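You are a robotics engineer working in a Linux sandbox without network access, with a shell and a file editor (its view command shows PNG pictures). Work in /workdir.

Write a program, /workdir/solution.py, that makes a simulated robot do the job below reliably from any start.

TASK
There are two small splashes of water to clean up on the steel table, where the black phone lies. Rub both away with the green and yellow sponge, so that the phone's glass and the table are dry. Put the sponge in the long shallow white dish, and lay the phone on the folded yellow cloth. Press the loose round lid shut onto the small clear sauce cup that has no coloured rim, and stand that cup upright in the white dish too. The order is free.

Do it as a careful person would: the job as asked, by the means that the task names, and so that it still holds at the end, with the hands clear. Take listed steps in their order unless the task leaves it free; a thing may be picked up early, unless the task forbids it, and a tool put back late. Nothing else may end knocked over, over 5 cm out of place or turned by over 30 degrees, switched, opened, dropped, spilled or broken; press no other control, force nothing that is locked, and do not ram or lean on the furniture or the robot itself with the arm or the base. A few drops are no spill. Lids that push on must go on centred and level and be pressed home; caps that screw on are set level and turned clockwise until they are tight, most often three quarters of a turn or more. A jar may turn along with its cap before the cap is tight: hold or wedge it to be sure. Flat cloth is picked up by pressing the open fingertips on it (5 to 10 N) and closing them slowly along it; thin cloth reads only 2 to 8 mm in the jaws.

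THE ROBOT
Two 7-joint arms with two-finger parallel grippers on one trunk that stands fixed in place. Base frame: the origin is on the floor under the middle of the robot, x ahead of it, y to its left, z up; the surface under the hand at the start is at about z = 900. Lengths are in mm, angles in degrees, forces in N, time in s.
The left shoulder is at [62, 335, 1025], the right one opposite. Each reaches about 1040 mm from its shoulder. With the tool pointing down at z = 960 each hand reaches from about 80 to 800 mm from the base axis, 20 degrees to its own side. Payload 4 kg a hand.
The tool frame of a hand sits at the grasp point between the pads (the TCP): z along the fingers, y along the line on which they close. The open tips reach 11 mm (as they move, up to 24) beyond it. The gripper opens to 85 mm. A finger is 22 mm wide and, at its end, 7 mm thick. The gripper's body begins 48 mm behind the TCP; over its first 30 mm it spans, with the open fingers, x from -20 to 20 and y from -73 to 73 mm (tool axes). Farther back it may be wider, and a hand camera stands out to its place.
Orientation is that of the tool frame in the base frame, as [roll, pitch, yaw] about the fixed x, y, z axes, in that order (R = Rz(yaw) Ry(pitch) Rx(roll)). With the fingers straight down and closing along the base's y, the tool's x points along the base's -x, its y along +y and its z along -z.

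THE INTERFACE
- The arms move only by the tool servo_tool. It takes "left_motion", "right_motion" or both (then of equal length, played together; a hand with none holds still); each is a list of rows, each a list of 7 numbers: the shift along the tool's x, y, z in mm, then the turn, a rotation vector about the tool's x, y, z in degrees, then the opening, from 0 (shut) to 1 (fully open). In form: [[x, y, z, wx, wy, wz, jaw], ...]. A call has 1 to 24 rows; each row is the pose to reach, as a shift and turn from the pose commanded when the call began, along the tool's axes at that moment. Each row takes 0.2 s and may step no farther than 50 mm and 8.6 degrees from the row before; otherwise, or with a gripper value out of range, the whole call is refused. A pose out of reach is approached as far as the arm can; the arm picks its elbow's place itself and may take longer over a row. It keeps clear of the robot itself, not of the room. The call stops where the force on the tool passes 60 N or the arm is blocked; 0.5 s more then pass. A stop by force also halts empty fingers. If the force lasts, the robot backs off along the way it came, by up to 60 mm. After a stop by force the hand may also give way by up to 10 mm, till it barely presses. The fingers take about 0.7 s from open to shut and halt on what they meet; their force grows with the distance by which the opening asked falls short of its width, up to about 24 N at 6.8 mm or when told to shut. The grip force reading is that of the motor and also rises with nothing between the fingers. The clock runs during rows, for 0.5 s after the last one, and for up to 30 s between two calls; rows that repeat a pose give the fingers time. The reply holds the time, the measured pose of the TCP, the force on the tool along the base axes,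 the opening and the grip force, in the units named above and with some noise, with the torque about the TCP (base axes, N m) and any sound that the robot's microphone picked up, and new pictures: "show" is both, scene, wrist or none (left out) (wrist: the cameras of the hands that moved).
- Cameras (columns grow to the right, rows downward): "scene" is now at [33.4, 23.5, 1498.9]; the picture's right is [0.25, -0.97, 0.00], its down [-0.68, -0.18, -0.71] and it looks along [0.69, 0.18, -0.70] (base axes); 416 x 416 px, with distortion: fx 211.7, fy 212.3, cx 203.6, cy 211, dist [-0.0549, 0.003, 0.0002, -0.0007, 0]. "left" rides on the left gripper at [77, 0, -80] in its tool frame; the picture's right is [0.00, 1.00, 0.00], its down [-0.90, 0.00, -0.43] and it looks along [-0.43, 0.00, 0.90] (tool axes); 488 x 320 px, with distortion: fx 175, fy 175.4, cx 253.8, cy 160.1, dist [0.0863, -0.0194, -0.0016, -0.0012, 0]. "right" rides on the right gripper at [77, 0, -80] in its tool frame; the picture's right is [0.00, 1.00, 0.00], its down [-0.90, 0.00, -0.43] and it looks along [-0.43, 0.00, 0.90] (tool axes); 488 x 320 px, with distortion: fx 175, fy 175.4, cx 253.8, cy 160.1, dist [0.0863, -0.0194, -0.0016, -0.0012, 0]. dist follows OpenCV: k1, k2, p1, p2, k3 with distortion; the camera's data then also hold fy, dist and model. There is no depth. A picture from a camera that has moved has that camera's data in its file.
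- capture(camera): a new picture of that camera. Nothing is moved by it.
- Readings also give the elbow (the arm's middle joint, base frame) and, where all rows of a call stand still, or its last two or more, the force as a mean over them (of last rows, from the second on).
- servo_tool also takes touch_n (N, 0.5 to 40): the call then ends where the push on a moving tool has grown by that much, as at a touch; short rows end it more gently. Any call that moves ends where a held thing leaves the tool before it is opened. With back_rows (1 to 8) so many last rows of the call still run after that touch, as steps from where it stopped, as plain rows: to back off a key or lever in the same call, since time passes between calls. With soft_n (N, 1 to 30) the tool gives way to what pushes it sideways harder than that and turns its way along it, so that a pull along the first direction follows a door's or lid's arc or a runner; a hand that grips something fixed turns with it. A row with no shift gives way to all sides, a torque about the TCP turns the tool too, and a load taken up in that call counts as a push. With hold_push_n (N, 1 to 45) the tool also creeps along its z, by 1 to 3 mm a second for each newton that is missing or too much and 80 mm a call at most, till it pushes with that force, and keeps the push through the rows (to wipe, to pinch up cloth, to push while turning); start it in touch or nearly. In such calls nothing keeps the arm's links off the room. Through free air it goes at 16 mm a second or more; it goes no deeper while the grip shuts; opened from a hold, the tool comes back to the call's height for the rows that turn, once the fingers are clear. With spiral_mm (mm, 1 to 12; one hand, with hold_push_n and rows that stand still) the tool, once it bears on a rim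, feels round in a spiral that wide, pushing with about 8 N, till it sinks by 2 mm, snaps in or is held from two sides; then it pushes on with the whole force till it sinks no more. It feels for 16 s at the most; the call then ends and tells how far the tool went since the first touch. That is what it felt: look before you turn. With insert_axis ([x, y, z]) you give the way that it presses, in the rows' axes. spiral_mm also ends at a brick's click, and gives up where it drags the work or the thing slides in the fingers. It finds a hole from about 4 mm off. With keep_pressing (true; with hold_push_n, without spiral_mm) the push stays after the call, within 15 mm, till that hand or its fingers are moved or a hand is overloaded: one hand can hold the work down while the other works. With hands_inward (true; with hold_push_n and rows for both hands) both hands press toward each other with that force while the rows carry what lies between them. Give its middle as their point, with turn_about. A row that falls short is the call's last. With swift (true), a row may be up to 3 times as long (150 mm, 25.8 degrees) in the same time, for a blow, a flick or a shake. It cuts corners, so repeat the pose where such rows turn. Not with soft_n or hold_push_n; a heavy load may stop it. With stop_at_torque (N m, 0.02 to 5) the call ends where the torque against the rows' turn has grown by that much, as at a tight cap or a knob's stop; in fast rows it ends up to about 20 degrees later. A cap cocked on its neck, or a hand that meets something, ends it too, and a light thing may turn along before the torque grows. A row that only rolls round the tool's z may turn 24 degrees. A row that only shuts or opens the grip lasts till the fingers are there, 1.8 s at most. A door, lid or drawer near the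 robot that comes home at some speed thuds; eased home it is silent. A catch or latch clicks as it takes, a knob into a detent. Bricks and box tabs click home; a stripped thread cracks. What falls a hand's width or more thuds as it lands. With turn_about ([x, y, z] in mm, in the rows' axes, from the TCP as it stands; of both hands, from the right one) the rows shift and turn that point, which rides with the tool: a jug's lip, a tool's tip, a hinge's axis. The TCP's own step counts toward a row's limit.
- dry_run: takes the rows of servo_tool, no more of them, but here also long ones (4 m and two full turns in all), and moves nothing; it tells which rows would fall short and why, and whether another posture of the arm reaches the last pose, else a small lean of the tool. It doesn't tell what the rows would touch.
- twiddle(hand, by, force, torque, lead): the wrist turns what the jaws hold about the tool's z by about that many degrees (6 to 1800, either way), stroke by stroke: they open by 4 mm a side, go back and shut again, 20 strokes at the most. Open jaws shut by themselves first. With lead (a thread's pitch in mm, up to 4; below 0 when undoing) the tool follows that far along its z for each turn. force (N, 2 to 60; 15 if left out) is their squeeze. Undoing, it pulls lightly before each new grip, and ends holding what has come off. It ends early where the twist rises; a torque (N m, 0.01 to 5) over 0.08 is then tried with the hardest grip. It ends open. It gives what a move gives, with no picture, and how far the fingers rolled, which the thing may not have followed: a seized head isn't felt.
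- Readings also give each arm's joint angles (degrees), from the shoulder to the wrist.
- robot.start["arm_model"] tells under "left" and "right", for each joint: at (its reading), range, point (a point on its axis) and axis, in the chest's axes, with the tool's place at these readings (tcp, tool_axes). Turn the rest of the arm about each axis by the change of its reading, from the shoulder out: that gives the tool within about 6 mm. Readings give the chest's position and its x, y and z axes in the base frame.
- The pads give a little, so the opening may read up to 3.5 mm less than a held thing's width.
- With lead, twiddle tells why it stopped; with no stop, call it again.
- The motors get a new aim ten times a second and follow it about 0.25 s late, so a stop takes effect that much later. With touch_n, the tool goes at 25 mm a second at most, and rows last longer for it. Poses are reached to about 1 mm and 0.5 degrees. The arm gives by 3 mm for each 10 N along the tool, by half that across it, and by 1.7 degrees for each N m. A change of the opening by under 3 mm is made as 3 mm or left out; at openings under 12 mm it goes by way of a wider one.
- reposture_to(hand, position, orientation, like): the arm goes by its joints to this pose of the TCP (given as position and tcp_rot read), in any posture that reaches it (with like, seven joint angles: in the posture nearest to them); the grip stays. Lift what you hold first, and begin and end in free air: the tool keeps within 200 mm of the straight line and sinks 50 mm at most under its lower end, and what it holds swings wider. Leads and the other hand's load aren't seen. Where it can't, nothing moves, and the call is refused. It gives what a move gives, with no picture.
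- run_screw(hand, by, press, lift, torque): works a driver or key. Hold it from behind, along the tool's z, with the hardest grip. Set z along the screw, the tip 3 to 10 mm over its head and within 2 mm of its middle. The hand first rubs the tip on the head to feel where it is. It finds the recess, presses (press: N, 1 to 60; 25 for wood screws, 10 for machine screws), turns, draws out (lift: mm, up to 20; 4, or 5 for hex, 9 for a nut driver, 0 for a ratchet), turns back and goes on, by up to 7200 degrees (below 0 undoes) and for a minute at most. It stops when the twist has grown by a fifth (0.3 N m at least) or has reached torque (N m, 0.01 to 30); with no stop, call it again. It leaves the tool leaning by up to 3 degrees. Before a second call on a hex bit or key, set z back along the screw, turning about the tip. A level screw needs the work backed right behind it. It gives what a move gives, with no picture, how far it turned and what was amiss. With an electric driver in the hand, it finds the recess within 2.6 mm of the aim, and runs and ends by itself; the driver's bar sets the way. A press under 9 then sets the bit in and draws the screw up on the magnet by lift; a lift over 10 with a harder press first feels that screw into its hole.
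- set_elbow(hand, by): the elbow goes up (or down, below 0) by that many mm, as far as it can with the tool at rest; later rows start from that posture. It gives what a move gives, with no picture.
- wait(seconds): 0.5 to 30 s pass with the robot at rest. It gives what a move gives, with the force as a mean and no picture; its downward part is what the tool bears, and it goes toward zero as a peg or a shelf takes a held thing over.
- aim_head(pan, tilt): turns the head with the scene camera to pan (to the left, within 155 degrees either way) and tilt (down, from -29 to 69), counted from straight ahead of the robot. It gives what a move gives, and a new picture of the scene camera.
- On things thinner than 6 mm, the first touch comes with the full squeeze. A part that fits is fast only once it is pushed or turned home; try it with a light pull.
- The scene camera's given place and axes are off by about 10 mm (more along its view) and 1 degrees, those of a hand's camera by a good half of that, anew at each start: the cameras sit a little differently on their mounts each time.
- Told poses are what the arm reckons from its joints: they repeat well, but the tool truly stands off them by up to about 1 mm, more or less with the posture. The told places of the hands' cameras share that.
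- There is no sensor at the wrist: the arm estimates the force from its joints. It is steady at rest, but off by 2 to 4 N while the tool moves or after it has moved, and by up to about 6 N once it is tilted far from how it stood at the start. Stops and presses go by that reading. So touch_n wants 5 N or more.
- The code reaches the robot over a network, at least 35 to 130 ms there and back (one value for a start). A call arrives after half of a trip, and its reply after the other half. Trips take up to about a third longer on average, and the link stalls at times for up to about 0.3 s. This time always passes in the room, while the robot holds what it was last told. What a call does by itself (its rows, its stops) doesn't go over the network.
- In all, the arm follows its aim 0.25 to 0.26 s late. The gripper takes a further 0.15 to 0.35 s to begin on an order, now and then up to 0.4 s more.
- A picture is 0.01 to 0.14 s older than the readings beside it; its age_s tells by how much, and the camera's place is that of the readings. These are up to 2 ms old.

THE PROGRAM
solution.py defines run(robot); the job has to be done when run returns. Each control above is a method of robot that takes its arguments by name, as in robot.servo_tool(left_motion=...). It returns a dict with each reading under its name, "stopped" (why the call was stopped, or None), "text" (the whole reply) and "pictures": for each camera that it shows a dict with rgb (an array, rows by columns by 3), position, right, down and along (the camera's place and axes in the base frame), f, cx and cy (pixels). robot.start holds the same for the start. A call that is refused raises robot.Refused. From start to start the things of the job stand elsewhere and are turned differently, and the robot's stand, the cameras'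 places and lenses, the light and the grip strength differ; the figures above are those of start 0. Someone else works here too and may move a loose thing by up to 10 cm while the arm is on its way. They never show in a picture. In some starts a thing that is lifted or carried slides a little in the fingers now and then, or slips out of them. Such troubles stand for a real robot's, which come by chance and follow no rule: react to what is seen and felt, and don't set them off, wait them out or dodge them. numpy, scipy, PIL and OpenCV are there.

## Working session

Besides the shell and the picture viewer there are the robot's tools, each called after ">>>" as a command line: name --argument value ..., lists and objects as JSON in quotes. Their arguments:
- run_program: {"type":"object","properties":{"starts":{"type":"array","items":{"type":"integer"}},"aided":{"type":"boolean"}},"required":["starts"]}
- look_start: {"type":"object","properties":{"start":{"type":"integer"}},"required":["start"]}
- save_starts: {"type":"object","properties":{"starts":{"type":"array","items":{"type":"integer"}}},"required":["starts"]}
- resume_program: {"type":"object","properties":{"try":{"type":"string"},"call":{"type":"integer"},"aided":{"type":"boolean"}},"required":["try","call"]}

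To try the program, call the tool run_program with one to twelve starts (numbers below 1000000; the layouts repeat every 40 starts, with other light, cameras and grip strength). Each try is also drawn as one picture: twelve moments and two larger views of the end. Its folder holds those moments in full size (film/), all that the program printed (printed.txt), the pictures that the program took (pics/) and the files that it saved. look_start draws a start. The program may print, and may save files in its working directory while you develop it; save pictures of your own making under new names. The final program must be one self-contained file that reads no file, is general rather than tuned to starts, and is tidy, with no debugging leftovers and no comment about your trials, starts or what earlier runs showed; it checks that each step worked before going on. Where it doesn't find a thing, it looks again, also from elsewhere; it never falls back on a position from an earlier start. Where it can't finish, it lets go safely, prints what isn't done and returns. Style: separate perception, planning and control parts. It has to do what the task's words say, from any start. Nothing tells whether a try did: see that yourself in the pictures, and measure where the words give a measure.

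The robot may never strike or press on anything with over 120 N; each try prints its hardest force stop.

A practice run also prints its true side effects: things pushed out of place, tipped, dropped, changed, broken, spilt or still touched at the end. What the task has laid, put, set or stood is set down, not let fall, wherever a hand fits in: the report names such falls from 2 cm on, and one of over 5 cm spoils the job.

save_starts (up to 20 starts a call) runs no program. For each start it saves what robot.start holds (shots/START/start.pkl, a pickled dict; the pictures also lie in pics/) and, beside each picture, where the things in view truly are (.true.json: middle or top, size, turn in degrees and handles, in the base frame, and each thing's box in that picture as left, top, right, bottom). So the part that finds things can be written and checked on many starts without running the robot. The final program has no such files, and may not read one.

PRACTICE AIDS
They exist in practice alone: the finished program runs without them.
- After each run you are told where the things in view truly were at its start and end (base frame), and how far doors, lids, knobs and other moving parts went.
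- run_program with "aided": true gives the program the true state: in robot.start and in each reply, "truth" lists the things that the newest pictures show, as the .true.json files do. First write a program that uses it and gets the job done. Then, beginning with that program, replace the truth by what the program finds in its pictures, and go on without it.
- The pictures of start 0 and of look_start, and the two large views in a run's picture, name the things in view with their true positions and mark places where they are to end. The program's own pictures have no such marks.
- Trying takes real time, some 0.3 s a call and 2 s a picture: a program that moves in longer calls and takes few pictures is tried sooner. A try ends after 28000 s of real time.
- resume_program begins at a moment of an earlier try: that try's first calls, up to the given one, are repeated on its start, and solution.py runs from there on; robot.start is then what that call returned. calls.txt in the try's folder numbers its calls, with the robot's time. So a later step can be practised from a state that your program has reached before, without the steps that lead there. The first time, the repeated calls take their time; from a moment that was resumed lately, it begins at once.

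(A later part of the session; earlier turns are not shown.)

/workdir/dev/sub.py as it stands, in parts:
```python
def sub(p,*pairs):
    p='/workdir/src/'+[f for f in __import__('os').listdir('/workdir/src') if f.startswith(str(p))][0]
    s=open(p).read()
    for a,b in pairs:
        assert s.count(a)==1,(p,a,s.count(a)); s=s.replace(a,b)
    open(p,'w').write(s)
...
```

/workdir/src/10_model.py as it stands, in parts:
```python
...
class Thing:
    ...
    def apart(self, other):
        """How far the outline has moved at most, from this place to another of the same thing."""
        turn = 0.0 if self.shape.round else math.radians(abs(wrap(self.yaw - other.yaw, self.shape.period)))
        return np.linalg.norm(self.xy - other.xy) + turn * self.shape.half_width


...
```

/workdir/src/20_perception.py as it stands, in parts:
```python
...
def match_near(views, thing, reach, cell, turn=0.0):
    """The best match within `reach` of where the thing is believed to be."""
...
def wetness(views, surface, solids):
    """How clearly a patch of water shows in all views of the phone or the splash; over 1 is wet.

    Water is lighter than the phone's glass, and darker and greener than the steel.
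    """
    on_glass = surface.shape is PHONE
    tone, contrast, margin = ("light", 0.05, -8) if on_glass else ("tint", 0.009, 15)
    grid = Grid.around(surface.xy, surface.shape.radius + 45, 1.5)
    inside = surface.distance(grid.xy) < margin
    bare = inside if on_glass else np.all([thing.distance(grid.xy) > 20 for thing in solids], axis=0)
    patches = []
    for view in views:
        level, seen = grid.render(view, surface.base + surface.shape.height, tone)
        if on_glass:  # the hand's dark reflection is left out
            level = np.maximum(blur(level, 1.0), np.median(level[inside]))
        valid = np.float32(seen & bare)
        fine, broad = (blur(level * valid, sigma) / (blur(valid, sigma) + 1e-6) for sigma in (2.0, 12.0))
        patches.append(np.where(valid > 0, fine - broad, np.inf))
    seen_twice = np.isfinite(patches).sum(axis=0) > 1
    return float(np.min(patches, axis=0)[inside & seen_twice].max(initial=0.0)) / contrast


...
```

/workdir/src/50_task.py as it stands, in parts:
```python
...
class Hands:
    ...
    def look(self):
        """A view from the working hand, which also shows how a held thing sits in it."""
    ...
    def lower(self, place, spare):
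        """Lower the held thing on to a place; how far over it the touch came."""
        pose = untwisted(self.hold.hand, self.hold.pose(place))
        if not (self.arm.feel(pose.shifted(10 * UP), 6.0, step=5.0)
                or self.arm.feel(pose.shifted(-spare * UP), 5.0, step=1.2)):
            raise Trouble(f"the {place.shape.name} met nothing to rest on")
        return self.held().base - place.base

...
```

```bash
cd /workdir; cat src/30_planning.py src/40_control.py
```

```text
# ======================================================================================
# Planning
# ======================================================================================

REACH = (300.0, 715.0)  # of the wrist from the shoulder
MOST_TWIST = 150.0      # of the heading from the arm's own direction
LEANS = (12.0, 20.0, 26.0, 31.0, 36.0, 41.0)
LIFT = 35.0             # things are carried at least this high
HOVER = 70.0            # a hand looks at what it will take from this far back
STROKE = 40.0           # the sponge goes this far from the middle of a splash
NEVER = 1000.0


@dataclass(frozen=True)
class Grip:
    width: float    # the opening with the thing between the pads
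    squeeze: float  # the opening asked for
    tips: float     # height of the fingertips over the thing's base
    level: float    # height at which the pads bear on it


GRIPS = {SPONGE: Grip(47.0, 44.0, 11.0, 22.0), PHONE: Grip(74.0, 60.0, 1.0, 4.5),
         LID: Grip(78.0, 70.0, 1.0, 4.5), SHUT_CUP: Grip(78.0, 73.0, 20.0, 38.0)}


def fingertip(opening, lean):
    """The lowest edge of the fingers from the TCP: how far along the heading and how far down."""
    tip, (cos, sin) = tip_reach(opening), direction(lean)
    return tip * sin - FINGER_WIDTH / 2 * cos, tip * cos + FINGER_WIDTH / 2 * sin


def central_hold(shape, hand, lean):
    """The hold with the thing's middle in the middle of what the leaning pads touch of it."""
    grip, (cos, sin) = GRIPS[shape], direction(lean)
    ahead, down = fingertip(grip.width, lean)
    over = grip.level - grip.tips
    rear = -over * sin / cos
    front = min(over * cos / sin, rear + FINGER_WIDTH / cos)
    return Hold(shape, hand, lean, np.array([ahead + (rear + front) / 2, 0.0]), grip.tips + down)


def fingertips_on(thing, hand, pose):
    """The pose, turned like another, that has the shut fingertips on the middle of a thing."""
    ahead, down = fingertip(0.0, pose.lean)
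    touch = Hold(thing.shape, hand, pose.lean, np.array([ahead, 0.0]), down + thing.shape.height)
    return touch.pose(replace(thing, yaw=pose.heading))


def arm_direction(hand, xy):
    return bearing(xy[:2] - SHOULDERS[hand][:2])


def untwisted(hand, pose):
    """The same pose, with its heading counted the way that the wrist can turn."""
    along = arm_direction(hand, pose.xyz)
    return replace(pose, heading=along + wrap(pose.heading - along))


def wrist(hand, pose):
    return pose.backed(WRIST_TO_TCP).xyz - SHOULDERS[hand]


def within_reach(hand, pose):
    """The pose, drawn toward the shoulder on its level as far as the arm needs."""
    arm = wrist(hand, pose)
    out, most = np.linalg.norm(arm[:2]), math.sqrt(REACH[1] ** 2 - arm[2] ** 2)
    return pose.shifted(at_height(arm[:2] * min(0.0, most / out - 1), 0.0))


def hand_points(pose):
    """Points on the lower parts of the open hand."""
    tip, half = tip_reach(FULL_OPENING), FULL_OPENING / 2
    finger = [(x, side * y, z) for side in (-1, 1) for x in (-11, 0, 11)
              for y, z in ((half, tip), (half + 7, tip), (half + 10, tip - 18), (half + 20, tip - 38))]
    body = [(x, y, z) for x, z in ((-20, -48), (20, -48), (-40, -90)) for y in range(-72, 73, 24)]
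    return pose.xyz + np.array(finger + body) @ pose.axes.T


def wrist_points(pose):
    """Points on the underside of the hand's rear and of the wrist."""
    return pose.xyz + np.array([(*(-55 * direction(angle)), -back) for angle in (-70, 0, 70)
                                for back in range(130, 300, 40)]) @ pose.axes.T


def gap(obstacle, points):
    """The least distance of points from a thing, negative inside it."""
    side = obstacle.distance(points) - obstacle.shape.flare
    if obstacle.shape is DISH:
        side = abs(side + DISH_WALL / 2) - DISH_WALL / 2
    over = points[:, 2] - obstacle.base - obstacle.shape.height
    return np.where((side > 0) & (over > 0), np.hypot(side, over), np.maximum(side, over)).min()


def reach_cost(hand, pose, spare=0.0):
    stretch = np.linalg.norm(wrist(hand, pose))
    twist = abs(wrap(pose.heading - arm_direction(hand, pose.xyz)))
    if not REACH[0] < stretch < REACH[1] - spare or twist > MOST_TWIST:
        return NEVER
    return max(0.0, stretch + spare - 670) / 30 + (twist / 80) ** 2


def hand_cost(scene, hold, thing, spare=0.0):
    """How awkward it is to have the hand on a thing at this place; NEVER if it can't be."""
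    pose = hold.pose(thing)
    cost = reach_cost(hold.hand, pose.shifted(LIFT * UP), spare)
    if cost >= NEVER or scene.table.headroom(wrist_points(pose.backed(HOVER / 2))).min() < 0:
        return NEVER
    points = hand_points(pose)
    obstacles = [other for other in scene.solids(thing.shape)
                 if other.base + other.shape.height > thing.base + 8]
    room = min([gap(other, points) for other in obstacles] + [20.0])
    clutter = scene.table.clutter(points).min()
    return cost + max(0.0, 12 - room) / 3 + max(0.0, 20 - clutter) / 10 if room > 1 else NEVER


@dataclass(frozen=True)
class Goal:
    """Places of which a held thing should reach one, each with its drawback."""
    places: list
    spare: float = 0.0  # reach to keep in hand there

    def best(self, scene, hold):
        """The cost of the best place for this hold, and the place; None for it if none will do."""
        best = NEVER, None
        for drawback, place in sorted(self.places, key=lambda entry: entry[0]):
            if drawback >= best[0]:
                break
            cost = drawback + hand_cost(scene, hold, place, self.spare)
            if cost < best[0]:
                best = cost, place
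        return best


def turned(thing, step=15):
    return [replace(thing, yaw=thing.yaw + turn) for turn in range(0, 360, step)]


def body_room(scene, thing):
    """The gap between a thing at this place and the others around it."""
    points = at_height(thing.outline(8.0)[0], thing.base + 1)
    return min([gap(other, points) for other in scene.solids(thing.shape)
                if other.base + other.shape.height > thing.base + 1] + [100.0])


def onto_cup(scene):
    cup = scene[CUP]
    return Goal([(0.0, place) for place in turned(Thing(LID, cup.xy, 0.0, cup.base + LID_SEAT))])


def into_dish(scene, shape):
    """The cup goes to the end away from the water, which leaves the nearer end for the sponge."""
    dish, places = scene[DISH], []
    away = np.sign(direction(dish.yaw) @ (dish.xy - scene[PHONE].xy))
    for along in (-70, -58, -40, -20, 20, 40, 58, 70):
        middle = Thing(shape, dish.xy + along * direction(dish.yaw), dish.yaw, dish.base + DISH_FLOOR)
        for place in turned(middle):
            room = body_room(scene, place)
            drawback = max(0.0, 14 - room) / 3
            if shape is SHUT_CUP:
                drawback += 0.5 * (along * away < 0) + max(0.0, 58 - abs(along)) / 4
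            if room > 4:
                places.append((drawback, place))
    return Goal(places)


def onto_cloth(scene):
    cloth = scene[CLOTH]
    shifts = [np.zeros(2)] + [15 * direction(angle) for angle in range(0, 360, 60)]
    return Goal([(np.linalg.norm(shift) / 8, place) for shift in shifts for place in
                 turned(Thing(PHONE, cloth.xy + shift, cloth.yaw, cloth.base + CLOTH.height))])


def onto_water(scene, surface):
    sponge = Thing(SPONGE, surface.xy, 0.0, surface.base + surface.shape.height)
    return Goal([(max(0.0, STROKE - body_room(scene, place)) / 20, place) for place in turned(sponge)],
                spare=STROKE - 10)


def onto_table(scene, thing, blocked=()):
    """Free spots, best those near the thing that both hands reach with ease."""
    spots = Grid(WORK_AREA, 30.0).xy.reshape(-1, 2)
    others = [other for other in scene.things.values() if other.shape is not thing.shape] + list(blocked)
    room = np.min([other.distance(spots) - 30 for other in others] + [scene.table.room(spots)], axis=0)
    farthest = np.max([np.linalg.norm(spots - shoulder[:2], axis=1) for shoulder in SHOULDERS.values()], axis=0)
    drawbacks = (np.maximum(0, farthest - 650) / 30 + np.linalg.norm(spots - thing.xy, axis=1) / 200
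                 + np.maximum(0, thing.shape.radius + 20 - room) / 4)
    return Goal([(drawbacks[index], place) for index in np.argsort(drawbacks)[:15]
                 for place in turned(Thing(thing.shape, spots[index]), 30)])


def plan_pick(scene, thing, goals):
    """The cost of the pick that serves the most goals best, with its hold and pose; else None."""
    best = NEVER, None
    for hand in SHOULDERS:
        for lean in LEANS:
            hold = central_hold(thing.shape, hand, lean)
            ways = Goal([(0.0, way) for way in turned(thing, 15 if thing.shape.round else 180)])
            cost, way = ways.best(scene, hold)
            if way is not None:
                cost += ((lean - 24) / 12) ** 2
                cost += sum(min(goal.best(scene, hold)[0], 100 / rank) for rank, goal in enumerate(goals, 1))
                if cost < best[0]:
                    best = cost, (hold, untwisted(hand, hold.pose(way)))
    return best


def plan_pull(scene, thing, goals):
    """For a flat thing out of reach: a hand, its pose hooked behind it, and the pull; or None."""
    best = NEVER, None
    for distance in (60.0, 90.0, 120.0, 160.0):
        for way in turned(thing, 180):
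            pull = -distance * direction(way.yaw - 90)
            passing = [replace(thing, xy=thing.xy + part * pull) for part in (0.3, 0.6, 1.0)]
            if min(body_room(scene, place) for place in passing) < 5:
                continue
            pick_cost, _ = plan_pick(scene, passing[-1], goals)
            for hand in SHOULDERS:
                for lean in LEANS[1:]:
                    ahead, down = fingertip(FULL_OPENING, lean)
                    behind = thing.shape.half_width + 14
                    hook = Hold(thing.shape, hand, lean, np.array([ahead - behind, 0.0]), down + 2.5, 90.0)
                    cost = pick_cost + hand_cost(scene, hook, way) + lean / 20 + abs(distance - 100) / 50
                    if cost < best[0]:
                        best = cost, (hand, untwisted(hand, hook.pose(way)), pull * (1 + 12 / distance))
    return best[1]


def carry_level(scene, thing, place):
    """How high a thing's base has to pass on the straight way to a place."""
    way = np.linspace(thing.xy, place.xy, 30)
    tops = [other.base + other.shape.height for other in scene.solids(thing.shape)
            if other.distance(way).min() < max(thing.shape.radius, 55) + 20]
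    return max([TABLE + LIFT] + [top + (16 if thing.shape is SPONGE else 10) for top in tops])


def plan_lookouts(scene, hold, view, target, place):
    """Places for a held thing, over the table and near its goal, that bring a target into view."""
    here = hold.thing(Pose(view.tcp, place.yaw - hold.turn, hold.lean))
    options = []
    for shift in [np.zeros(2)] + [far * direction(angle) for far in (60, 90, 130, 170)
                                  for angle in range(0, 360, 30)]:
        spot = replace(place, xy=place.xy + shift, base=TABLE)
        pose = hold.pose(replace(spot, base=carry_level(scene, here, spot)))
        if reach_cost(hold.hand, pose) < NEVER:
            detour = np.linalg.norm(spot.xy - here.xy) + 2 * np.linalg.norm(shift)
            risk = max(0.0, hold.shape.radius + 10 - scene.table.room(spot.xy))
            options.append((detour / 1200 + risk / 40 - view.share_seen(target, pose), spot))
    chosen = []
    for _, spot in sorted(options, key=lambda entry: entry[0]):
        if all(np.linalg.norm(spot.xy - other.xy) > 55 for other in chosen):
            chosen.append(spot)
    return chosen[:3]


def camera_over(hand, xy, height, heading):
    """The pose that has the hand camera over a spot, or leaning out toward it if that is far."""
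    for lean in (CAMERA_LEAN, 32.0, 40.0):
        pose = Pose(at_height(xy, TABLE + height), heading, lean)
        pose = pose.shifted(-pose.axes @ CAMERA_IN_TOOL)
        if np.linalg.norm(wrist(hand, pose)) < REACH[1]:
            break
    return untwisted(hand, within_reach(hand, pose))


def nearer_hand(xy):
    return min(SHOULDERS, key=lambda hand: np.linalg.norm(SHOULDERS[hand][:2] - xy))


def plan_views(hand, thing):
    """Poses for close looks at a thing, from above and then from either side."""
    along, height = arm_direction(hand, thing.xy), 150 + 0.7 * thing.shape.radius + thing.base - TABLE
    return [camera_over(hand, thing.xy - 15 * direction(along) + aside * direction(along + 90),
                        height + abs(aside) / 2, along - aside / 3) for aside in (0.0, 55.0, -55.0)]


def plan_survey(hand, number):
    """Poses that together show the table, each time from elsewhere.

    Their headings differ, to reveal the camera's mount.
    """
    shift = 35 * (number > 1) * direction(100 * number)
    spots = {"right": ((450, -170, -10), (640, -190, -25), (700, -30, 30), (560, 20, 75), (420, 0, 25)),
             "left": ((430, 380, 10), (600, 330, 30), (690, 120, -25), (540, 60, -75), (400, 170, -20))}
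    return [camera_over(hand, shift + (x, y), 330.0, heading) for x, y, heading in spots[hand]]


def parking(hand):
    return Pose(np.array([340.0, 1.45 * SHOULDERS[hand][1], 1200.0]), 0.0, 0.0)


def plan_travel(hand, start, end):
    """Waypoints for an empty hand: over the clutter, unless the way is short."""
    if np.linalg.norm((end.xyz - start.xyz)[:2]) < 130 and abs(end.heading - start.heading) < 45:
        level = max(start.xyz[2], end.xyz[2])
    else:
        level = max(start.xyz[2], end.xyz[2], TABLE + 150)
    return [within_reach(hand, pose.shifted((level - pose.xyz[2]) * UP)) for pose in (start, end)] + [end]


# ======================================================================================
# Control
# ======================================================================================

class Arm:
    """One arm with its gripper and camera."""

    def __init__(self, robot, hand):
        self.robot, self.hand = robot, hand
        roll = robot.start[f"{hand}_joint angles"][6] * (1 if hand == "right" else -1)
        self.pose = Pose(np.zeros(3), arm_direction(hand, robot.start[f"{hand}_position"]) + roll, 0.0)
        self.asked = FULL_OPENING
        self.snapped = self.lost_hold = False
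        self._read(robot.start)

    def _read(self, reply):
        self.tool = Rotation.from_euler("xyz", reply[f"{self.hand}_tcp_rot"], degrees=True).as_matrix()
        heading = self.pose.heading + wrap(bearing(self.tool[:, 1]) + 90 - self.pose.heading)
        lean = bearing((-self.tool[2, 2], self.tool[:2, 2] @ direction(heading)))
        self.pose = Pose(np.array(reply[f"{self.hand}_position"], float), heading, lean)
        self.force = np.array(reply[f"{self.hand}_force"], float)
        self.opening = reply[f"{self.hand}_opening"]
        self.snapped |= "snap" in reply["text"] or "click" in reply["text"]
        self.lost_hold |= "left the tool" in reply["text"]

    @property
    def gripping(self):
        return self.opening > self.asked + 1.0

    def _send(self, steps, **options):
        """Run rows of (shift in the base frame, turn in the tool's); why they stopped, or None."""
        rows = [[*map(float, shift @ self.tool), *map(float, turn), self.asked / FULL_OPENING]
                for shift, turn in steps]
        reply = self.robot.servo_tool(**{f"{self.hand}_motion": rows}, **options)
        self._read(reply)
        return reply["stopped"]

    def _follow(self, waypoints, step, **options):
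        poses, last = [], self.pose
        for pose in waypoints:
            turn = abs(pose.heading - last.heading) + abs(pose.lean - last.lean)
            count = math.ceil(max(np.linalg.norm(pose.xyz - last.xyz) / step, turn / min(7.0, 2 + step / 6)))
            poses += [last.toward(pose, (index + 1) / count) for index in range(count)]
            last = pose
        for first in range(0, len(poses), 22):
            stopped = self._send([(pose.xyz - self.pose.xyz,
                                   Rotation.from_matrix(self.tool.T @ pose.axes).as_rotvec(degrees=True))
                                  for pose in poses[first:first + 22]], **options)
            if stopped:
                return stopped
        return None

    def move(self, *waypoints, step=38.0):
        """Go through free air, by at most `step` in each row."""
        stopped = self._follow(waypoints, step)
        if stopped or np.linalg.norm(self.pose.xyz - waypoints[-1].xyz) > 15:
            raise Trouble(f"the {self.hand} arm did not arrive ({stopped or 'out of reach'})")

    def feel(self, pose, force, step=2.0):
        """Go slowly toward a pose; whether something was touched on the way."""
        return self._stopped_by_touch(self._follow([pose], step, touch_n=force))

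    def nudge(self, shifts):
        """Shift the aim of a hand that is in touch with something."""
        self._stopped_by_touch(self._send([(shift, np.zeros(3)) for shift in shifts]))

    def press(self, force, depth):
        """Push down till the force is reached, the hand has sunk by `depth` or something snaps."""
        lowest = self.pose.xyz[2] - depth
        for _ in range(15):
            if self.snapped or self.force[2] > force or self.pose.xyz[2] < lowest:
                break
            self.nudge([-0.8 * UP, -1.6 * UP, -2.4 * UP])

    def ease_off(self):
        """Take the push off what the hand presses on; the arm is about as stiff as 1 N a mm."""
        self.nudge([part * max(0.0, self.force[2] - 3.0) * UP for part in (0.25, 0.5, 0.75, 1.0)])

    def _stopped_by_touch(self, stopped):
        if stopped and "as much as was asked" not in stopped:
            raise Trouble(f"the {self.hand} arm {stopped}")
        return bool(stopped)

    def grip(self, opening):
        self.asked, self.lost_hold = opening, False
        self._send([(np.zeros(3), np.zeros(3))] * 2)

    def look(self, mount):
        picture = self.robot.capture(camera=self.hand)["pictures"][self.hand]
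        return View(self.hand, picture, self.pose.xyz, self.tool, self.opening, mount)
```

```bash
cd /workdir; cat src/50_task.py; cat dev/hook.py dev/build.sh
```

```text
# ======================================================================================
# The job
# ======================================================================================

STILL = {CUP: 2.0, DISH: 4.0, PHONE: 4.0, CLOTH: 18.0}  # two looks at a thing at rest agree so well
SEATED = 3.5        # a lid this near its place has the cup's rim inside its skirt
WIPES = 3           # a surface is rubbed at most so often
ROUNDS = 30


class Hands:
    """The skills that the job is made of.  One arm works while the other stands aside."""

    def __init__(self, robot):
        self.arms = {hand: Arm(robot, hand) for hand in SHOULDERS}
        self.scene = Scene()
        self.arm = self.hold = self.view = None
        self.surveys = 0
        self.blocked = []  # places where something unknown was in the way

    def park(self, arm):
        arm.move(*plan_travel(arm.hand, arm.pose, parking(arm.hand)))

    def travel(self, hand, pose):
        if self.arm not in (None, self.arms[hand]):
            self.park(self.arm)
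        self.arm = self.arms[hand]
        self.arm.move(*plan_travel(hand, self.arm.pose, pose))

    def look(self):
        """A view from the working hand, which also shows how a held thing sits in it."""
        self.view = self.arm.look(self.scene.mounts[self.arm.hand])
        if self.hold is not None:
            hold = see_hold(self.view, self.hold, self.arm.pose)
            if not self.still_holds() or (hold is None and self.hold.shape is SPONGE):
                raise Trouble(f"the {self.hold.shape.name} has slipped out")
            self.hold = hold or self.hold
        return self.view

    def views_from(self, hand, poses):
        views = []
        for pose in poses:
            self.travel(hand, pose)
            views.append(self.look())
        return views

    def survey_views(self):
        self.surveys += 1
        self.blocked.clear()
        return [view for hand in ("left", "right")
                for view in self.views_from(hand, plan_survey(hand, self.surveys))]

    def close_views(self, thing):
        hand = nearer_hand(thing.xy)
        return self.views_from(hand, plan_views(hand, thing))

    def inspect(self, shape):
        """Look closely at a thing, from up to three sides; whether it was found."""
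        hand = nearer_hand(self.scene[shape].xy)
        return any(self.scene.update(self.views_from(hand, [pose]), shape)
                   for pose in plan_views(hand, self.scene[shape]))

    def find_again(self, shape):
        if not (self.scene.update([self.look()], shape) or self.inspect(shape)):
            raise Trouble(f"the {shape.name} is not where it was")
        return self.scene[shape]

    def stays(self, shape, tolerance):
        """Look from here; whether a thing shows where it was last seen."""
        before = self.scene[shape]
        return self.scene.update([self.look()], shape) and self.scene[shape].apart(before) < tolerance

    def held(self):
        return self.hold.thing(self.arm.pose)

    def pick(self, shape, goals):
        """Take a thing with the hand and the lean that suit its goals, and lift it."""
        hold, pose = self.line_up(shape, goals)
        arm, grip, thing = self.arm, GRIPS[shape], self.scene[shape]
        self.reach_down(pose, shape)
        seen = match_near([self.look()], thing, 15.0, 1.5, turn=6.0)
        if seen.score < shape.least_score or seen.apart(thing) > 6:
            raise Trouble(f"the {shape.name} is no longer between the fingers")
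        arm.grip(grip.squeeze)
        if abs(arm.opening - grip.width) > 4:
            raise Trouble(f"the fingers closed to {arm.opening} mm on the {shape.name}")
        self.hold = hold
        del self.scene.things[shape]
        self.lift(carry_level(self.scene, thing, thing))
        self.look()
        return thing

    def line_up(self, shape, goals):
        """Bring a hand over a thing until two looks from there confirm the planned hold."""
        for _ in range(6):
            thing = self.scene[shape]
            _, plan = plan_pick(self.scene, thing, goals)
            if plan is None:
                self.pull_closer(shape, goals)
                continue
            hold, pose = plan
            self.travel(hold.hand, pose.backed(HOVER))
            seen = self.find_again(shape)
            if seen.apart(thing) < 8 and self.arm.hand == hold.hand:
                turn = 0.0 if shape.round else wrap(seen.yaw - pose.heading, 180)
                pose = hold.pose(replace(seen, yaw=pose.heading + turn))
                self.arm.move(pose.backed(HOVER - 25))
                if self.stays(shape, 4.0):
                    return hold, pose
        raise Trouble(f"no hand gets a hold on the {shape.name}")

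    def reach_down(self, pose, shape):
        if self.arm.feel(pose.backed(8), 8.0, step=5.0) or self.arm.feel(pose, 8.0):
            raise Trouble(f"the fingers met something on their way to the {shape.name}")

    def pull_closer(self, shape, goals):
        """Hook the open fingers behind a thing that is out of reach and slide it nearer."""
        for _ in range(4):
            thing = self.scene[shape]
            plan = plan_pull(self.scene, thing, goals)
            if plan is None:
                break
            hand, pose, pull = plan
            self.travel(hand, pose.backed(HOVER + 20))
            if self.stays(shape, 4.0):
                self.arm.move(pose.backed(HOVER - 25))
                self.reach_down(pose, shape)
                end = pose.shifted(at_height(pull, 0.0))
                self.arm.move(end, step=10.0)
                self.arm.move(end.shifted(at_height(-0.08 * pull, 0.0)), end.shifted(HOVER * UP), step=15.0)
                self.scene.things[shape] = replace(thing, xy=thing.xy + pull)
                self.inspect(shape)
                return
        raise Trouble(f"the {shape.name} is out of reach")

    def lift(self, level):
        rise = level - self.held().base
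        if rise > 3:
            pose = replace(self.arm.pose, lean=self.hold.lean).shifted(rise * UP)
            self.arm.move(within_reach(self.hold.hand, pose), step=10.0)

    def carry(self, place):
        """Bring the held thing over a place, as low as the things on the way allow."""
        level = max(carry_level(self.scene, self.held(), place), place.base + 12)
        self.lift(level)
        over = untwisted(self.hold.hand, self.hold.pose(replace(place, base=level)))
        self.arm.move(over.shifted(max(0.0, self.held().base - level) * UP), over, step=24.0)

    def lookouts(self, target, place):
        """Carry the held thing to spots near a place that bring a target into view, and look."""
        for spot in plan_lookouts(self.scene, self.hold, self.view, target, place):
            self.carry(spot)
            yield self.look()

    def bring(self, target, make_goal):
        """Carry the held thing over the best place that a target offers; None if out of reach."""
        place, settled = make_goal().best(self.scene, self.hold)[1], False
        for _ in range(8):
            if place is None:
                return None
            before = self.scene[target]
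            if settled:
                self.carry(place)
                if not self.scene.has_moved([self.look()], target):
                    self.carry(place)
                    return place
            if not any(self.scene.update([view], target) for view in self.lookouts(before, place)):
                break
            settled = self.scene[target].apart(before) < STILL[target]
            place = make_goal().best(self.scene, self.hold)[1]
        raise Trouble(f"the {target.name} is not where it was")

    def lower(self, place, spare):
        """Lower the held thing on to a place; how far over it the touch came."""
        pose = untwisted(self.hold.hand, self.hold.pose(place))
        if not (self.arm.feel(pose.shifted(10 * UP), 6.0, step=5.0)
                or self.arm.feel(pose.shifted(-spare * UP), 5.0, step=1.2)):
            raise Trouble(f"the {place.shape.name} met nothing to rest on")
        return self.held().base - place.base

    def release(self):
        thing = self.held()
        self.arm.grip(FULL_OPENING)
        self.hold = None
        self.scene.things[thing.shape] = replace(thing, base=self.scene.level(thing.shape, thing.xy))
        self.arm.move(self.arm.pose.backed(HOVER), step=12.0)

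    def set_down(self, place):
        if self.lower(place, 12.0) > 8:
            self.blocked.append(place)
            raise Trouble(f"the {place.shape.name} came to rest too high")
        self.release()
        self.find_again(place.shape)

    def set_aside(self):
        """Put the held thing on a free spot of the table, where either hand can take it."""
        place = onto_table(self.scene, self.held(), self.blocked).best(self.scene, self.hold)[1]
        if place is None:
            raise Trouble(f"there is no free spot for the {self.hold.shape.name}")
        self.carry(place)
        self.set_down(place)

    def deliver(self, target, make_goal):
        """Set the held thing down on its target, or aside for the other hand if that is too far."""
        place = self.bring(target, make_goal)
        if place is None:
            self.set_aside()
        else:
            self.set_down(place)

    def still_holds(self):
        """Whether the hand has its thing yet; the soft sponge can't be told by the opening."""
        return (self.hold is not None and not self.arm.lost_hold
                and (self.arm.gripping or self.hold.shape is SPONGE))

    def let_go(self):
        """Free the working hand after trouble, without letting anything fall."""
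        arm = self.arm
        for _ in range(3):
            if self.still_holds():
                succeeds(self.set_aside, arm.robot)
        if self.still_holds() and arm.force[2] < 3:
            arm.feel(arm.pose.shifted((TABLE - arm.pose.xyz[2]) * UP), 5.0)
        self.hold = None
        if arm is not None and arm.asked < FULL_OPENING:
            arm.grip(FULL_OPENING)
        if arm is not None and arm.pose.xyz[2] < TABLE + HOVER:
            arm.move(arm.pose.backed(HOVER), step=12.0)


class Job(Hands):
    """The steps of the job, each chosen from what the scene shows to be still undone."""

    def __init__(self, robot):
        super().__init__(robot)
        self.wet = [PHONE, SPLASH]
        self.wipes = dict.fromkeys(self.wet, 0)
        self.lid_fast = self.checked = False

    def undone(self):
        """What is still to do, in words, with the step that does it."""
        scene = self.scene
        steps = [("the lid is not on the cup", self.shut_cup, SHUT_CUP not in scene.things),
                 ("the cup is not in the dish", self.stow_cup, not scene.rests_on(SHUT_CUP, DISH)),
                 ("the water is not wiped up", self.wipe_up, bool(self.wet)),
                 ("the sponge is not in the dish", self.wipe_up, not scene.rests_on(SPONGE, DISH)),
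                 ("the phone is not on the cloth", self.stow_phone, not scene.rests_on(PHONE, CLOTH)),
                 ("the result is not checked", self.check, not self.checked)]
        return [(words, step) for words, step, to_do in steps if to_do]

    def begin(self):
        for arm in self.arms.values():
            arm.move(replace(arm.pose, xyz=at_height(arm.pose.xyz[:2], 1200.0)), parking(arm.hand))
        self.take_stock()

    def take_stock(self):
        """Free the hand, survey the table and check the faint things from close by."""
        self.let_go()
        views = self.survey_views()
        if SPLASH in self.scene.things:
            self.scene.later_survey(views)
        else:
            self.scene.first_survey(views)
        for shape in (LID, CUP, SHUT_CUP):
            if shape in self.scene.things:
                self.confirm(views, shape)
        if SPLASH not in self.scene.things:
            self.confirm_splash(views)
        self.checked = False

    def confirm(self, views, shape):
        """Inspect a thing, and try the next likeliest places if it isn't there."""
        refuted = []
        for _ in range(4):
            if self.inspect(shape):
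                return
            refuted.append(self.scene[shape])
            self.scene.things[shape] = self.scene.match(views, shape, refuted=refuted)
        del self.scene.things[shape]

    def confirm_splash(self, views):
        scene, refuted = self.scene, []
        for _ in range(4):
            splash = find_splash(views, scene.solids() + refuted, scene.table)
            close = self.close_views(splash)
            seen = find_splash(close, scene.solids(), scene.table, near=splash.xy)
            if seen.score > SPLASH.least_score:
                scene.things[SPLASH] = seen
                scene.table.add([seen])
                return
            refuted.append(splash)
        raise Trouble("the splash on the table was not found")

    def shut_cup(self):
        self.lid_fast = False
        self.pick(LID, [onto_cup(self.scene)])
        self.fit_lid()

    def fit_lid(self):
        """Set the held lid on the cup, work it over the rim if need be, and press it home."""
        place = self.bring(CUP, lambda: onto_cup(self.scene))
        if place is None:
            self.set_aside()
            return
        arm = self.arm
        arm.snapped = False
        if self.lower(place, 5.0) > 10:
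            raise Trouble("the lid met something over the cup")
        for force in (6.0, 10.0, 14.0):
            if not arm.snapped and self.held().base > place.base + SEATED:
                arm.press(force, 6.0)
                arm.nudge([at_height(2.5 * direction(angle), 0.0) for angle in range(0, 721, 45)] + [0 * UP])
        seated = self.held().base < place.base + SEATED
        if seated:
            arm.press(20.0, 5.0)
        arm.ease_off()
        if not (seated or arm.snapped):
            raise Trouble("the lid did not sit down level on the cup")
        self.hold = replace(self.hold, shape=SHUT_CUP, rise=self.hold.rise + LID_SEAT)
        del self.scene.things[CUP]
        self.release()
        if not arm.snapped:
            self.press_lid()
        self.lid_fast = arm.snapped

    def press_lid(self):
        """Press on the middle of the lid with the shut fingertips."""
        arm, cup = self.arm, self.find_again(SHUT_CUP)
        pose = fingertips_on(cup, arm.hand, arm.pose)
        self.travel(arm.hand, pose.shifted(40 * UP))
        arm.grip(0.0)
        if arm.feel(pose.shifted(10 * UP), 6.0, step=5.0) or arm.feel(pose.shifted(-10 * UP), 5.0, step=1.2):
            arm.press(25.0, 8.0)
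            arm.ease_off()
        arm.move(pose.shifted(50 * UP), step=12.0)
        arm.grip(FULL_OPENING)

    def stow_cup(self):
        """Take the cup by its lid, which also tries whether that is fast, and stand it in the dish."""
        cup = replace(self.pick(SHUT_CUP, [into_dish(self.scene, SHUT_CUP)]), shape=CUP)
        if not self.lid_fast:
            view = next(self.lookouts(cup, self.held()))
            if match_near([view], cup, 10.0, 2.0).score > CUP.least_score:
                self.scene.things[CUP] = cup
                self.hold = replace(self.hold, shape=LID, rise=self.hold.rise - LID_SEAT)
                self.fit_lid()
                return
        self.deliver(DISH, lambda: into_dish(self.scene, SHUT_CUP))

    def wipe_up(self):
        scene = self.scene
        self.pick(SPONGE, [onto_water(scene, scene[shape]) for shape in self.wet] + [into_dish(scene, SPONGE)])
        for shape in list(self.wet):
            if self.rub_phone() if shape is PHONE else self.rub_table():
                self.wet.remove(shape)
                self.wipes[shape] += 1
        if self.wet:
            self.set_aside()
        else:
            self.deliver(DISH, lambda: into_dish(scene, SPONGE))

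    def rub(self, place, ease, along, across):
        """Press the sponge on a place, ease off by so much, and rub round in an ellipse."""
        self.lower(place, 12.0)
        self.arm.nudge([ease * UP])
        angles = np.arange(1, 25) * 30.0
        sizes = np.minimum(1, np.minimum(angles, angles[::-1] - 30) / 120)
        for _ in range(2):
            self.arm.nudge([at_height(size * direction(angle) @ [along, across], 0.0)
                            for angle, size in zip(angles, sizes)])
        self.lift(carry_level(self.scene, place, place))
        self.look()

    def rub_table(self):
        for along, across in ((20, 20), (25, STROKE), (STROKE, 12)):
            place = onto_water(self.scene, self.scene[SPLASH]).best(self.scene, self.hold)[1]
            if place is None:
                return False
            self.carry(place)
            self.rub(place, 0.0, along * direction(place.yaw), across * direction(place.yaw + 90))
        return True

    def rub_phone(self):
        for _ in range(2):
            place = self.bring(PHONE, lambda: onto_water(self.scene, self.scene[PHONE]))
            if place is None:
                return False
            yaw = self.scene[PHONE].yaw
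            self.rub(place, 4.0, 32 * direction(yaw), 10 * direction(yaw + 90))
        return True

    def check_dry(self, shape):
        views = self.close_views(self.scene[shape])
        if shape is PHONE and not self.scene.update(views, PHONE):
            raise Trouble("the phone is not where it was")
        if wetness(views, self.scene[shape], self.scene.solids()) > 1:
            if self.wipes[shape] < WIPES:
                self.wet.append(shape)
            else:
                print(f"Not done: the {shape.name} still looks wet after rubbing.")

    def stow_phone(self):
        for shape in (SPLASH, PHONE):
            self.check_dry(shape)
        if not self.wet:
            self.pick(PHONE, [onto_cloth(self.scene)])
            self.deliver(CLOTH, lambda: onto_cloth(self.scene))

    def check(self):
        for shape in (CLOTH, PHONE, DISH, SHUT_CUP, SPONGE):
            self.find_again(shape)
        self.checked = True

    def finish(self):
        if self.hold is not None or self.arm.asked < FULL_OPENING:
            self.let_go()
        self.park(self.arm)


def succeeds(step, robot):
    try:
        step()
    except (Trouble, robot.Refused) as trouble:
        print(f"Trouble: {trouble}.")
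        return False
    return True


def run(robot):
    job = Job(robot)
    going_well = succeeds(job.begin, robot)
    for _ in range(ROUNDS):
        if going_well and not job.undone():
            break
        going_well = succeeds(job.undone()[0][1] if going_well else job.take_stock, robot)
    succeeds(job.finish, robot)
    for words, _ in job.undone():
        print(f"Not done: {words}.")


# ---------------- development hook (not part of the final file) ----------------
import pickle, traceback, sys, time as _time
np.set_printoptions(suppress=True, linewidth=200, precision=1)
_EXTRA_WET = False
_LOG = []; _TXT = open('trace.txt', 'w'); _TRUTH = {}
_NAMES = {'sponge':'sponge','phone':'mobile phone','dish':'ladle rest','lid':'sauce cup lid','cup':'sauce cup','cloth':'folded cleaning cloth','shut cup':'sauce cup lid'}
_state = {'n': 0, 't': 0, 'ctx': []}
def _say(*a):
    print(f"{_state['n']:3d} {_state['t']:6.1f}", '  ' * len(_state['ctx']), *a, file=_TXT, flush=True)
def _desc(th):
    if th is None: return 'None'
    s = f"{th.shape.name} {th.xy} yaw {th.yaw:.0f} base {th.base:.1f} s={th.score:.2f}"
    t = _TRUTH.get(_NAMES.get(th.shape.name))
    if t: s += f" err {th.xy - t['centre'][:2]} z {t['centre'][2]} tilt {t.get('tilt')}"
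    return s
class _Robot:
    def __init__(s, r): s.r = r; s.start = r.start; s.Refused = r.Refused
    def __getattr__(s, name):
        def call(**kw):
            rep = getattr(s.r, name)(**kw); _state['n'] += 1
            if rep.get('time') is not None: _state['t'] = rep['time']
            for t in rep.get('truth', []) or []:
                if 'centre' in t:
                    o = _TRUTH.get(t['name'])
                    if o and np.linalg.norm(np.array(o['centre']) - t['centre']) > 3 and t['name'] in _NAMES.values():
                        _say('   truth moved', t['name'], o['centre'], '->', t['centre'], t.get('tilt', ''))
                    _TRUTH[t['name']] = t
            s.last = rep
            if name == 'servo_tool':
                h = 'left' if 'left_motion' in kw else 'right'
                ex = [l for l in rep['text'].split('\n') if l and not l.startswith(('left', 'right', 'chest', 'head', 'time'))]
                if ex or rep['stopped'] or 'touch_n' in kw or _state['ctx'][-1:] in (['fit_lid'], ['rub'], ['press_lid'], ['pull_closer']):
                    _say('.', h[0], np.array(rep[h + '_position']), 'F', np.array(rep[h + '_force']), 'w', rep[h + '_opening'], rep['stopped'] or '', [e[:150] for e in ex if not e.lower().startswith('stopped')] or '')
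            return rep
        return call
_JOB = []
_init = Job.__init__
def _init2(self, robot): _init(self, robot); _JOB.append(self)
Job.__init__ = _init2
def _HOLD():
    h = _JOB[0].hold
    return h and (h.shape.name, h.hand, h.lean, h.offset, h.rise, h.turn)
def _THINGS(): return {t.shape.name: (t.xy, t.yaw, t.base) for t in _JOB[0].scene.things.values()}
_look = Arm.look
def _logged_look(self, mount):
    v = _look(self, mount); rep = self.robot.last
    pic = dict(rep['pictures'][self.hand]); del pic['rgb']
    _LOG.append(dict(n=_state['n'], hand=self.hand, pic=pic, pose=(self.pose.xyz, self.pose.heading, self.pose.lean), tool=self.tool, opening=self.opening, mount=mount, ctx=list(_state['ctx']), hold=_HOLD(), things=_THINGS(), truth=dict(_TRUTH)))
    return v
Arm.look = _logged_look
def _wrap(owner, name, show=None):
    f = owner[name] if isinstance(owner, dict) else getattr(owner, name, None)
    if f is None: return
    def g(*a, **k):
        if show is None: _say(name, *[x.name if isinstance(x, Shape) else _desc(x) if isinstance(x, Thing) else '' for x in a[1:]])
        _state['ctx'].append(name)
        try: r = f(*a, **k)
        except Exception as e:
            if not getattr(e, 'told', 0): _say('!!', repr(e)); e.told = 1
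            raise
        finally: _state['ctx'].pop()
        if show: _say(name, '->', show(r, *a))
        return r
    if isinstance(owner, dict): owner[name] = g
    else: setattr(owner, name, g)
for _n in 'take_stock confirm_splash shut_cup fit_lid press_lid stow_cup wipe_up rub rub_table rub_phone check_dry stow_phone check pick pull_closer bring set_aside set_down let_go inspect'.split(): _wrap(Job, _n)
_wrap(Job, 'lower', lambda r, *a: r if r is None else round(r, 1))
_wrap(Scene, 'match', lambda r, *a: _desc(r))
_wrap(Scene, 'first_survey', lambda r, s, v: f"{s.mounts} " + ' | '.join(_desc(t) for t in s.things.values()))
_wrap(globals(), 'see_hold', lambda r, v, h, p: r and f"off {r.offset} turn {r.turn:.1f} w {v.opening} " + _desc(r.thing(p)))
_wrap(globals(), 'wetness', lambda r, v, s, o: f'{s.shape.name} {r:.2f}')
_wrap(Job, 'line_up', lambda r, *a: f"{r[0].hand} lean {r[0].lean} heading {r[1].heading:.0f} stretch {np.linalg.norm(wrist(r[0].hand, r[1])):.0f}")
_wrap(globals(), 'find_splash', lambda r, *a: _desc(r))
_wrap(Scene, 'has_moved', lambda r, *a: r)
if _EXTRA_WET:
    _cs = Job.confirm_splash
    def _cs2(self, views):
        _cs(self, views); _state['ctx'].append('wetphone'); v = self.close_views(self.scene[PHONE]); self.scene.update(v, PHONE); wetness(v, self.scene[PHONE], []); _state['ctx'].pop()
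    Job.confirm_splash = _cs2
_run = run
def run(robot):
    t0 = _time.process_time()
    try: _run(_Robot(robot))
    except Exception: _say(traceback.format_exc()); print('CRASH', traceback.format_exc()[-400:])
    _say('end, cpu', round(_time.process_time() - t0))
    pickle.dump(_LOG, open('log.pkl', 'wb'))
#!/bin/bash
cd /workdir; cat src/*.py > solution.py
[ "$1" = final ] || cat dev/hook.py >> solution.py
python -c "import ast;ast.parse(open('solution.py').read())"; wc -l solution.py
```

```bash
cd /workdir; sed -n 145,215p src/20_perception.py; cat dev/sub.py; cat dev/L.py; cat dev/w3.py; ls runs
```

```text
    field = np.zeros(grid.xy.shape, np.float32)
    weights, count = np.zeros((2,) + grid.xy.shape[:2], np.float32)
    for view in views:
        level, seen = grid.render(view, base + shape.top, shape.tone)
        if shape.faint:
            slope = line_field([level, grid.render(view, base + shape.top, "pale")[0]])
        else:
            slope = sharp_slopes(level)
            slope /= np.linalg.norm(slope, axis=-1, keepdims=True) + 0.008
        coloured = cv2.dilate(level, np.ones((5, 5), np.uint8)) > shape.contrast
        slant = np.linalg.norm(grid.xy - view.origin[:2], axis=-1) / (view.origin[2] - base)
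        weight = seen / (0.15 + slant ** 2) ** 2
        field += slope * (weight * coloured)[..., None]
        weights += weight
        count += seen
    for other in others:
        field[other.distance(grid.xy) < 8] = 0
    trust = np.minimum(count / min(3, (len(views) + 1) // 2), 1)
    return field * (trust / (weights + 1e-6))[..., None], np.minimum(count, 1)


def outline_scores(views, shape, grid, yaws, base, others):
    """For each yaw, how well the views bear out the shape's outline around each cell."""
    field, seen = edge_field(views, grid, shape, base, others)
    size = [fft.next_fast_len(side + math.ceil(shape.radius / grid.cell) + 1, True) for side in seen.shape]
    spectra = fft.rfft2(np.float32([field[..., 0], field[..., 1], seen]), size)
    for yaw in yaws:
        points, normals = Thing(shape, np.zeros(2), yaw).outline(grid.cell / 2)
        inward = unsigned(normals) if shape.faint else -normals
        kernels = np.zeros([3] + size, np.float32)
        for kernel, weights in zip(kernels, (*inward.T, 1.0)):
            np.add.at(kernel, tuple(-np.round(points / grid.cell).astype(int).T), weights / len(points))
        along_x, along_y, share_seen = spectra * fft.rfft2(kernels)
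        support, share_seen = fft.irfft2([along_x + along_y, share_seen], size)[:, :len(seen), :len(seen.T)]
        yield support / np.maximum(share_seen, 0.6)


def match_outline(views, shape, grid, yaws, base, doubt, others=()):
    """The place on the grid where the views bear out the shape best, less a doubt."""
    parts = (CUP, CUP_RIM) if shape is CUP else (shape,)
    matches = []
    for yaw, *scores in zip(yaws, *(outline_scores(views, part, grid, yaws, base, others) for part in parts)):
        scores = np.mean(scores, axis=0) - doubt
        peak = np.unravel_index(scores.argmax(), scores.shape)
        matches.append(Thing(shape, grid.xy[peak], float(yaw), base, float(scores[peak])))
    return max(matches, key=lambda thing: thing.score)


def match_near(views, thing, reach, cell, turn=0.0):
    """The best match within `reach` of where the thing is believed to be."""
    shape = thing.shape
    grid = Grid.around(thing.xy, shape.radius + reach + 6 * cell, cell)
    steps = 0 if shape.round else math.ceil(turn * shape.half_length / (90 * cell))
    yaws = thing.yaw + turn * np.arange(-steps, steps + 1) / max(steps, 1)
    away = np.linalg.norm(grid.xy - thing.xy, axis=-1) / reach
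    return match_outline(views, shape, grid, yaws, thing.base, 0.05 * away + 2.0 * (away > 1))


def trace_outline(view, thing, reach):
    """Edge points near the thing's outline: their rays in camera axes, heights and flares."""
    shape = thing.shape
    points, normals = thing.outline(2.5)
    slant = np.sum((view.origin[:2] - points) * normals, axis=1) / (view.origin[2] - thing.base)
    facing = slant > shape.flare / shape.height
    heights, flares = thing.base + np.where(facing, shape.foot, shape.top), facing * shape.flare
    points = points + normals * flares[:, None]
    step, margin = view.pixel_size(thing.base + shape.top) / 4, 8
    count = math.ceil(reach / step) + margin
    offsets = step * np.arange(-count, count + 1)
    lines = points[:, None] + normals[:, None] * offsets[:, None]

def sub(p,*pairs):
    p='/workdir/src/'+[f for f in __import__('os').listdir('/workdir/src') if f.startswith(str(p))][0]
    s=open(p).read()
    for a,b in pairs:
        assert s.count(a)==1,(p,a,s.count(a)); s=s.replace(a,b)
    open(p,'w').write(s)
def between(p,a,b,new):
    p='/workdir/src/'+[f for f in __import__('os').listdir('/workdir/src') if f.startswith(str(p))][0]
    s=open(p).read(); i=s.index(a); j=s.index(b,i+1) if b else len(s)
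    open(p,'w').write(s[:i]+new+s[j:])
"""offline harness: load the looks of a run as Views"""
import pickle, glob, sys, os, numpy as np, cv2
from PIL import Image
_src=''.join(open(f).read() for f in sorted(glob.glob('/workdir/src/*.py')))
import types
S=types.ModuleType('S'); sys.modules['S']=S; exec(compile(_src,'solution_src','exec'),S.__dict__)
globals().update({k:v for k,v in S.__dict__.items() if not k.startswith('__')})
np.set_printoptions(suppress=True, linewidth=200, precision=1)
NAMES={'sponge':'sponge','phone':'mobile phone','dish':'ladle rest','lid':'sauce cup lid','cup':'sauce cup','cloth':'folded cleaning cloth','shut cup':'sauce cup lid'}
class Run:
    def __init__(s,name):
        s.dir='/workdir/runs/'+name.rstrip('/')
        s.log=pickle.load(open(s.dir+'/log.pkl','rb'))
        s.files=[f for f in sorted(glob.glob(s.dir+'/pics/*.png'),key=lambda f:int(os.path.basename(f).split('_')[0])) if not os.path.basename(f).startswith('000_') and 'scene' not in f]
        assert len(s.files)==len(s.log),(len(s.files),len(s.log))
        s.byn={e['n']:i for i,e in enumerate(s.log)}
    def rgb(s,n): return np.array(Image.open(s.files[s.byn[n]]).convert('RGB'))
    def e(s,n): return s.log[s.byn[n]]
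    def view(s,n,mount=None):
        e=s.e(n); pic=dict(e['pic'],rgb=s.rgb(n))
        if mount is None: mount=[x['mount'] for x in s.log if x['hand']==e['hand']][-1]
        return View(e['hand'],pic,e['pose'][0],e['tool'],e['opening'],mount)
    def pose(s,n): return Pose(*s.e(n)['pose'])
    def truth(s,n,shape): return s.e(n)['truth'].get(NAMES[shape.name])
    def ns(s,ctx=None): return [e['n'] for e in s.log if ctx is None or ctx in e['ctx']]
def sheet(ims,out,ncols=3,scale=1.0):
    ims=[cv2.resize(i,None,fx=scale,fy=scale,interpolation=cv2.INTER_CUBIC) if scale!=1 else i for i in ims]
    h=max(i.shape[0] for i in ims); w=max(i.shape[1] for i in ims)
    o=np.zeros((h*((len(ims)+ncols-1)//ncols),w*ncols,3),np.uint8)
    for k,i in enumerate(ims):
        if i.ndim==2: i=np.dstack([i]*3)
        o[k//ncols*h:k//ncols*h+i.shape[0],k%ncols*w:k%ncols*w+i.shape[1]]=i
    Image.fromarray(o).save(out)
def label(im,t):
    im=np.ascontiguousarray(im); cv2.putText(im,str(t),(4,14),0,0.45,(255,0,0),1); return im
def draw(im,view,thing,col=(255,0,0),z=None):
    u,v=view.project(at_height(thing.outline(6.0)[0],thing.base+(thing.shape.top if z is None else z)))
    for a,b in zip(u,v):
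        if 0<=a<im.shape[1] and 0<=b<im.shape[0]: im[int(b),int(a)]=col
    return im
def load009(d):
    L=pickle.load(open(d+'/log.pkl','rb')); V=[]; T={}
    M=pickle.load(open(d+'/m.pkl','rb'))
    for r in L[1:]:
        cam=list(r['pictures'])[0]
        for t in r['truth']:
            if 'centre' in t: T[t['name']]=t
        if cam=='scene': continue
        V.append((cam,r))
    return V,T,M
SH={s.name:s for s in (SPONGE,PHONE,DISH,CLOTH,LID,CUP,SHUT_CUP,SPLASH)}
def hold_of(e): h=e['hold']; return h and Hold(SH[h[0]],*h[1:])
def scene_of(e):
    s=Scene(); s.things={SH[k]:Thing(SH[k],*v) for k,v in e['things'].items()}; return s
def pct(x,p=(0,10,50,90,100),d=2): return np.percentile(x,p).round(d).tolist() if len(x) else None
import sys; sys.path.insert(0,'/workdir/dev')
from L import *
D=pickle.load(open('/tmp/wetD.pkl','rb'))
W=pickle.load(open('runs/017_start2/w.pkl','rb')); r=Run('016_start2'); mount=[x['mount'] for x in r.log if x['hand']=='right'][-1]
for k in range(0,len(W),3):
    V=[View('right',p,xyz,tool,op,mount) for tag,p,xyz,tool,op in W[k:k+3]]
    for v,w in zip(V,W[k:k+3]): v.hide(Thing(SPONGE,w[2][:2]+9*direction(15),15.,985))
    tag=W[k][0]
    if tag.startswith('table'): D.append(('017','x '+tag,V,Thing(SPLASH,np.array([565.,-152])),[]))
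    else: D.append(('017','x '+tag,V,refine(V,match_near(V,Thing(PHONE,np.array([800.,-194]),26.),30,2.0,10)),[]))
def wet(views,surface,solids,tone,s1,s2,mode,margin):
    grid = Grid.around(surface.xy, surface.shape.radius + 45, 1.5)
    bare = np.min([thing.distance(grid.xy) for thing in solids] + [np.full(grid.xy.shape[:2], 99)], axis=0) > 20
    inside = surface.distance(grid.xy) < margin
    layers = []
    for view in views:
        level, seen = grid.render(view, surface.base + surface.shape.height, tone)
        valid = np.float32(seen & (inside if surface.shape is PHONE else bare))
        if surface.shape is PHONE and valid.any(): level=np.maximum(blur(level,1.0),np.median(level[valid>0]))
        fine, broad = (blur(level * valid, sigma) / (blur(valid, sigma) + 1e-6) for sigma in (s1, s2))
        layers.append((fine - broad, valid > 0))
    patch, count = median_over(layers)
    if mode=='min': patch=np.min([np.where(s,l,9) for l,s in layers],axis=0)
    return float(patch[inside & (count > 1)].max(initial=0.0))
for s1,s2 in ((1.5,4),(2.5,8),(2,12)):
  for mode in ('med','min'):
    for kind,tone,margin in (('phone','light',-8),('table','tint',15)):
        R={}
        for nm,tag,V,su,so in D:
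            if kind in tag: R.setdefault(tag,[]).append(1000*wet(V,su,so,tone,s1,s2,mode,margin))
        print(s1,s2,mode,kind,'dry',pct(R[kind+' dry'],(0,50,100),0),'wet',pct(R[kind+' wet'],(0,50,100),0),{k[8:]:round(v[0]) for k,v in R.items() if k[0]=='x'})
002_start1
004_start0
005_start0
006_start0
007_start0
008_start0
009_start0
009_start1
009_start13
009_start3
009_start4
009_start8
010_start0
011_start0
012_start5
013_start5
014_start5
015_start5
016_start0
016_start11
016_start2
016_start34
017_start2
018_start0
018_start1
018_start11
018_start27
018_start38
018_start9
019_start0
019_start11
019_start22
019_start27
019_start3
019_start38
020_start10
020_start12
020_start14
020_start15
020_start16
020_start17
020_start6
020_start7
```

```bash
cd /workdir; python - <<'E'
import sys; sys.path.insert(0,'dev')
from sub import *
sub(20,('("tint", 0.009, 15)','("tint", 0.013, 15)'))
sub(50,('''        seen = match_near([self.look()], thing, 15.0, 1.5, turn=6.0)
        if seen.score < shape.least_score or seen.apart(thing) > 6:''','''        seen = match_near([self.look()], thing, 18.0, 1.5, turn=6.0)
        if seen.score < shape.least_score or seen.apart(thing) > 10:'''),
('if self.lower(place, 12.0) > 8:','if self.lower(place, 12.0) > 12:'))
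E
dev/build.sh
```

```text
1617 solution.py
```

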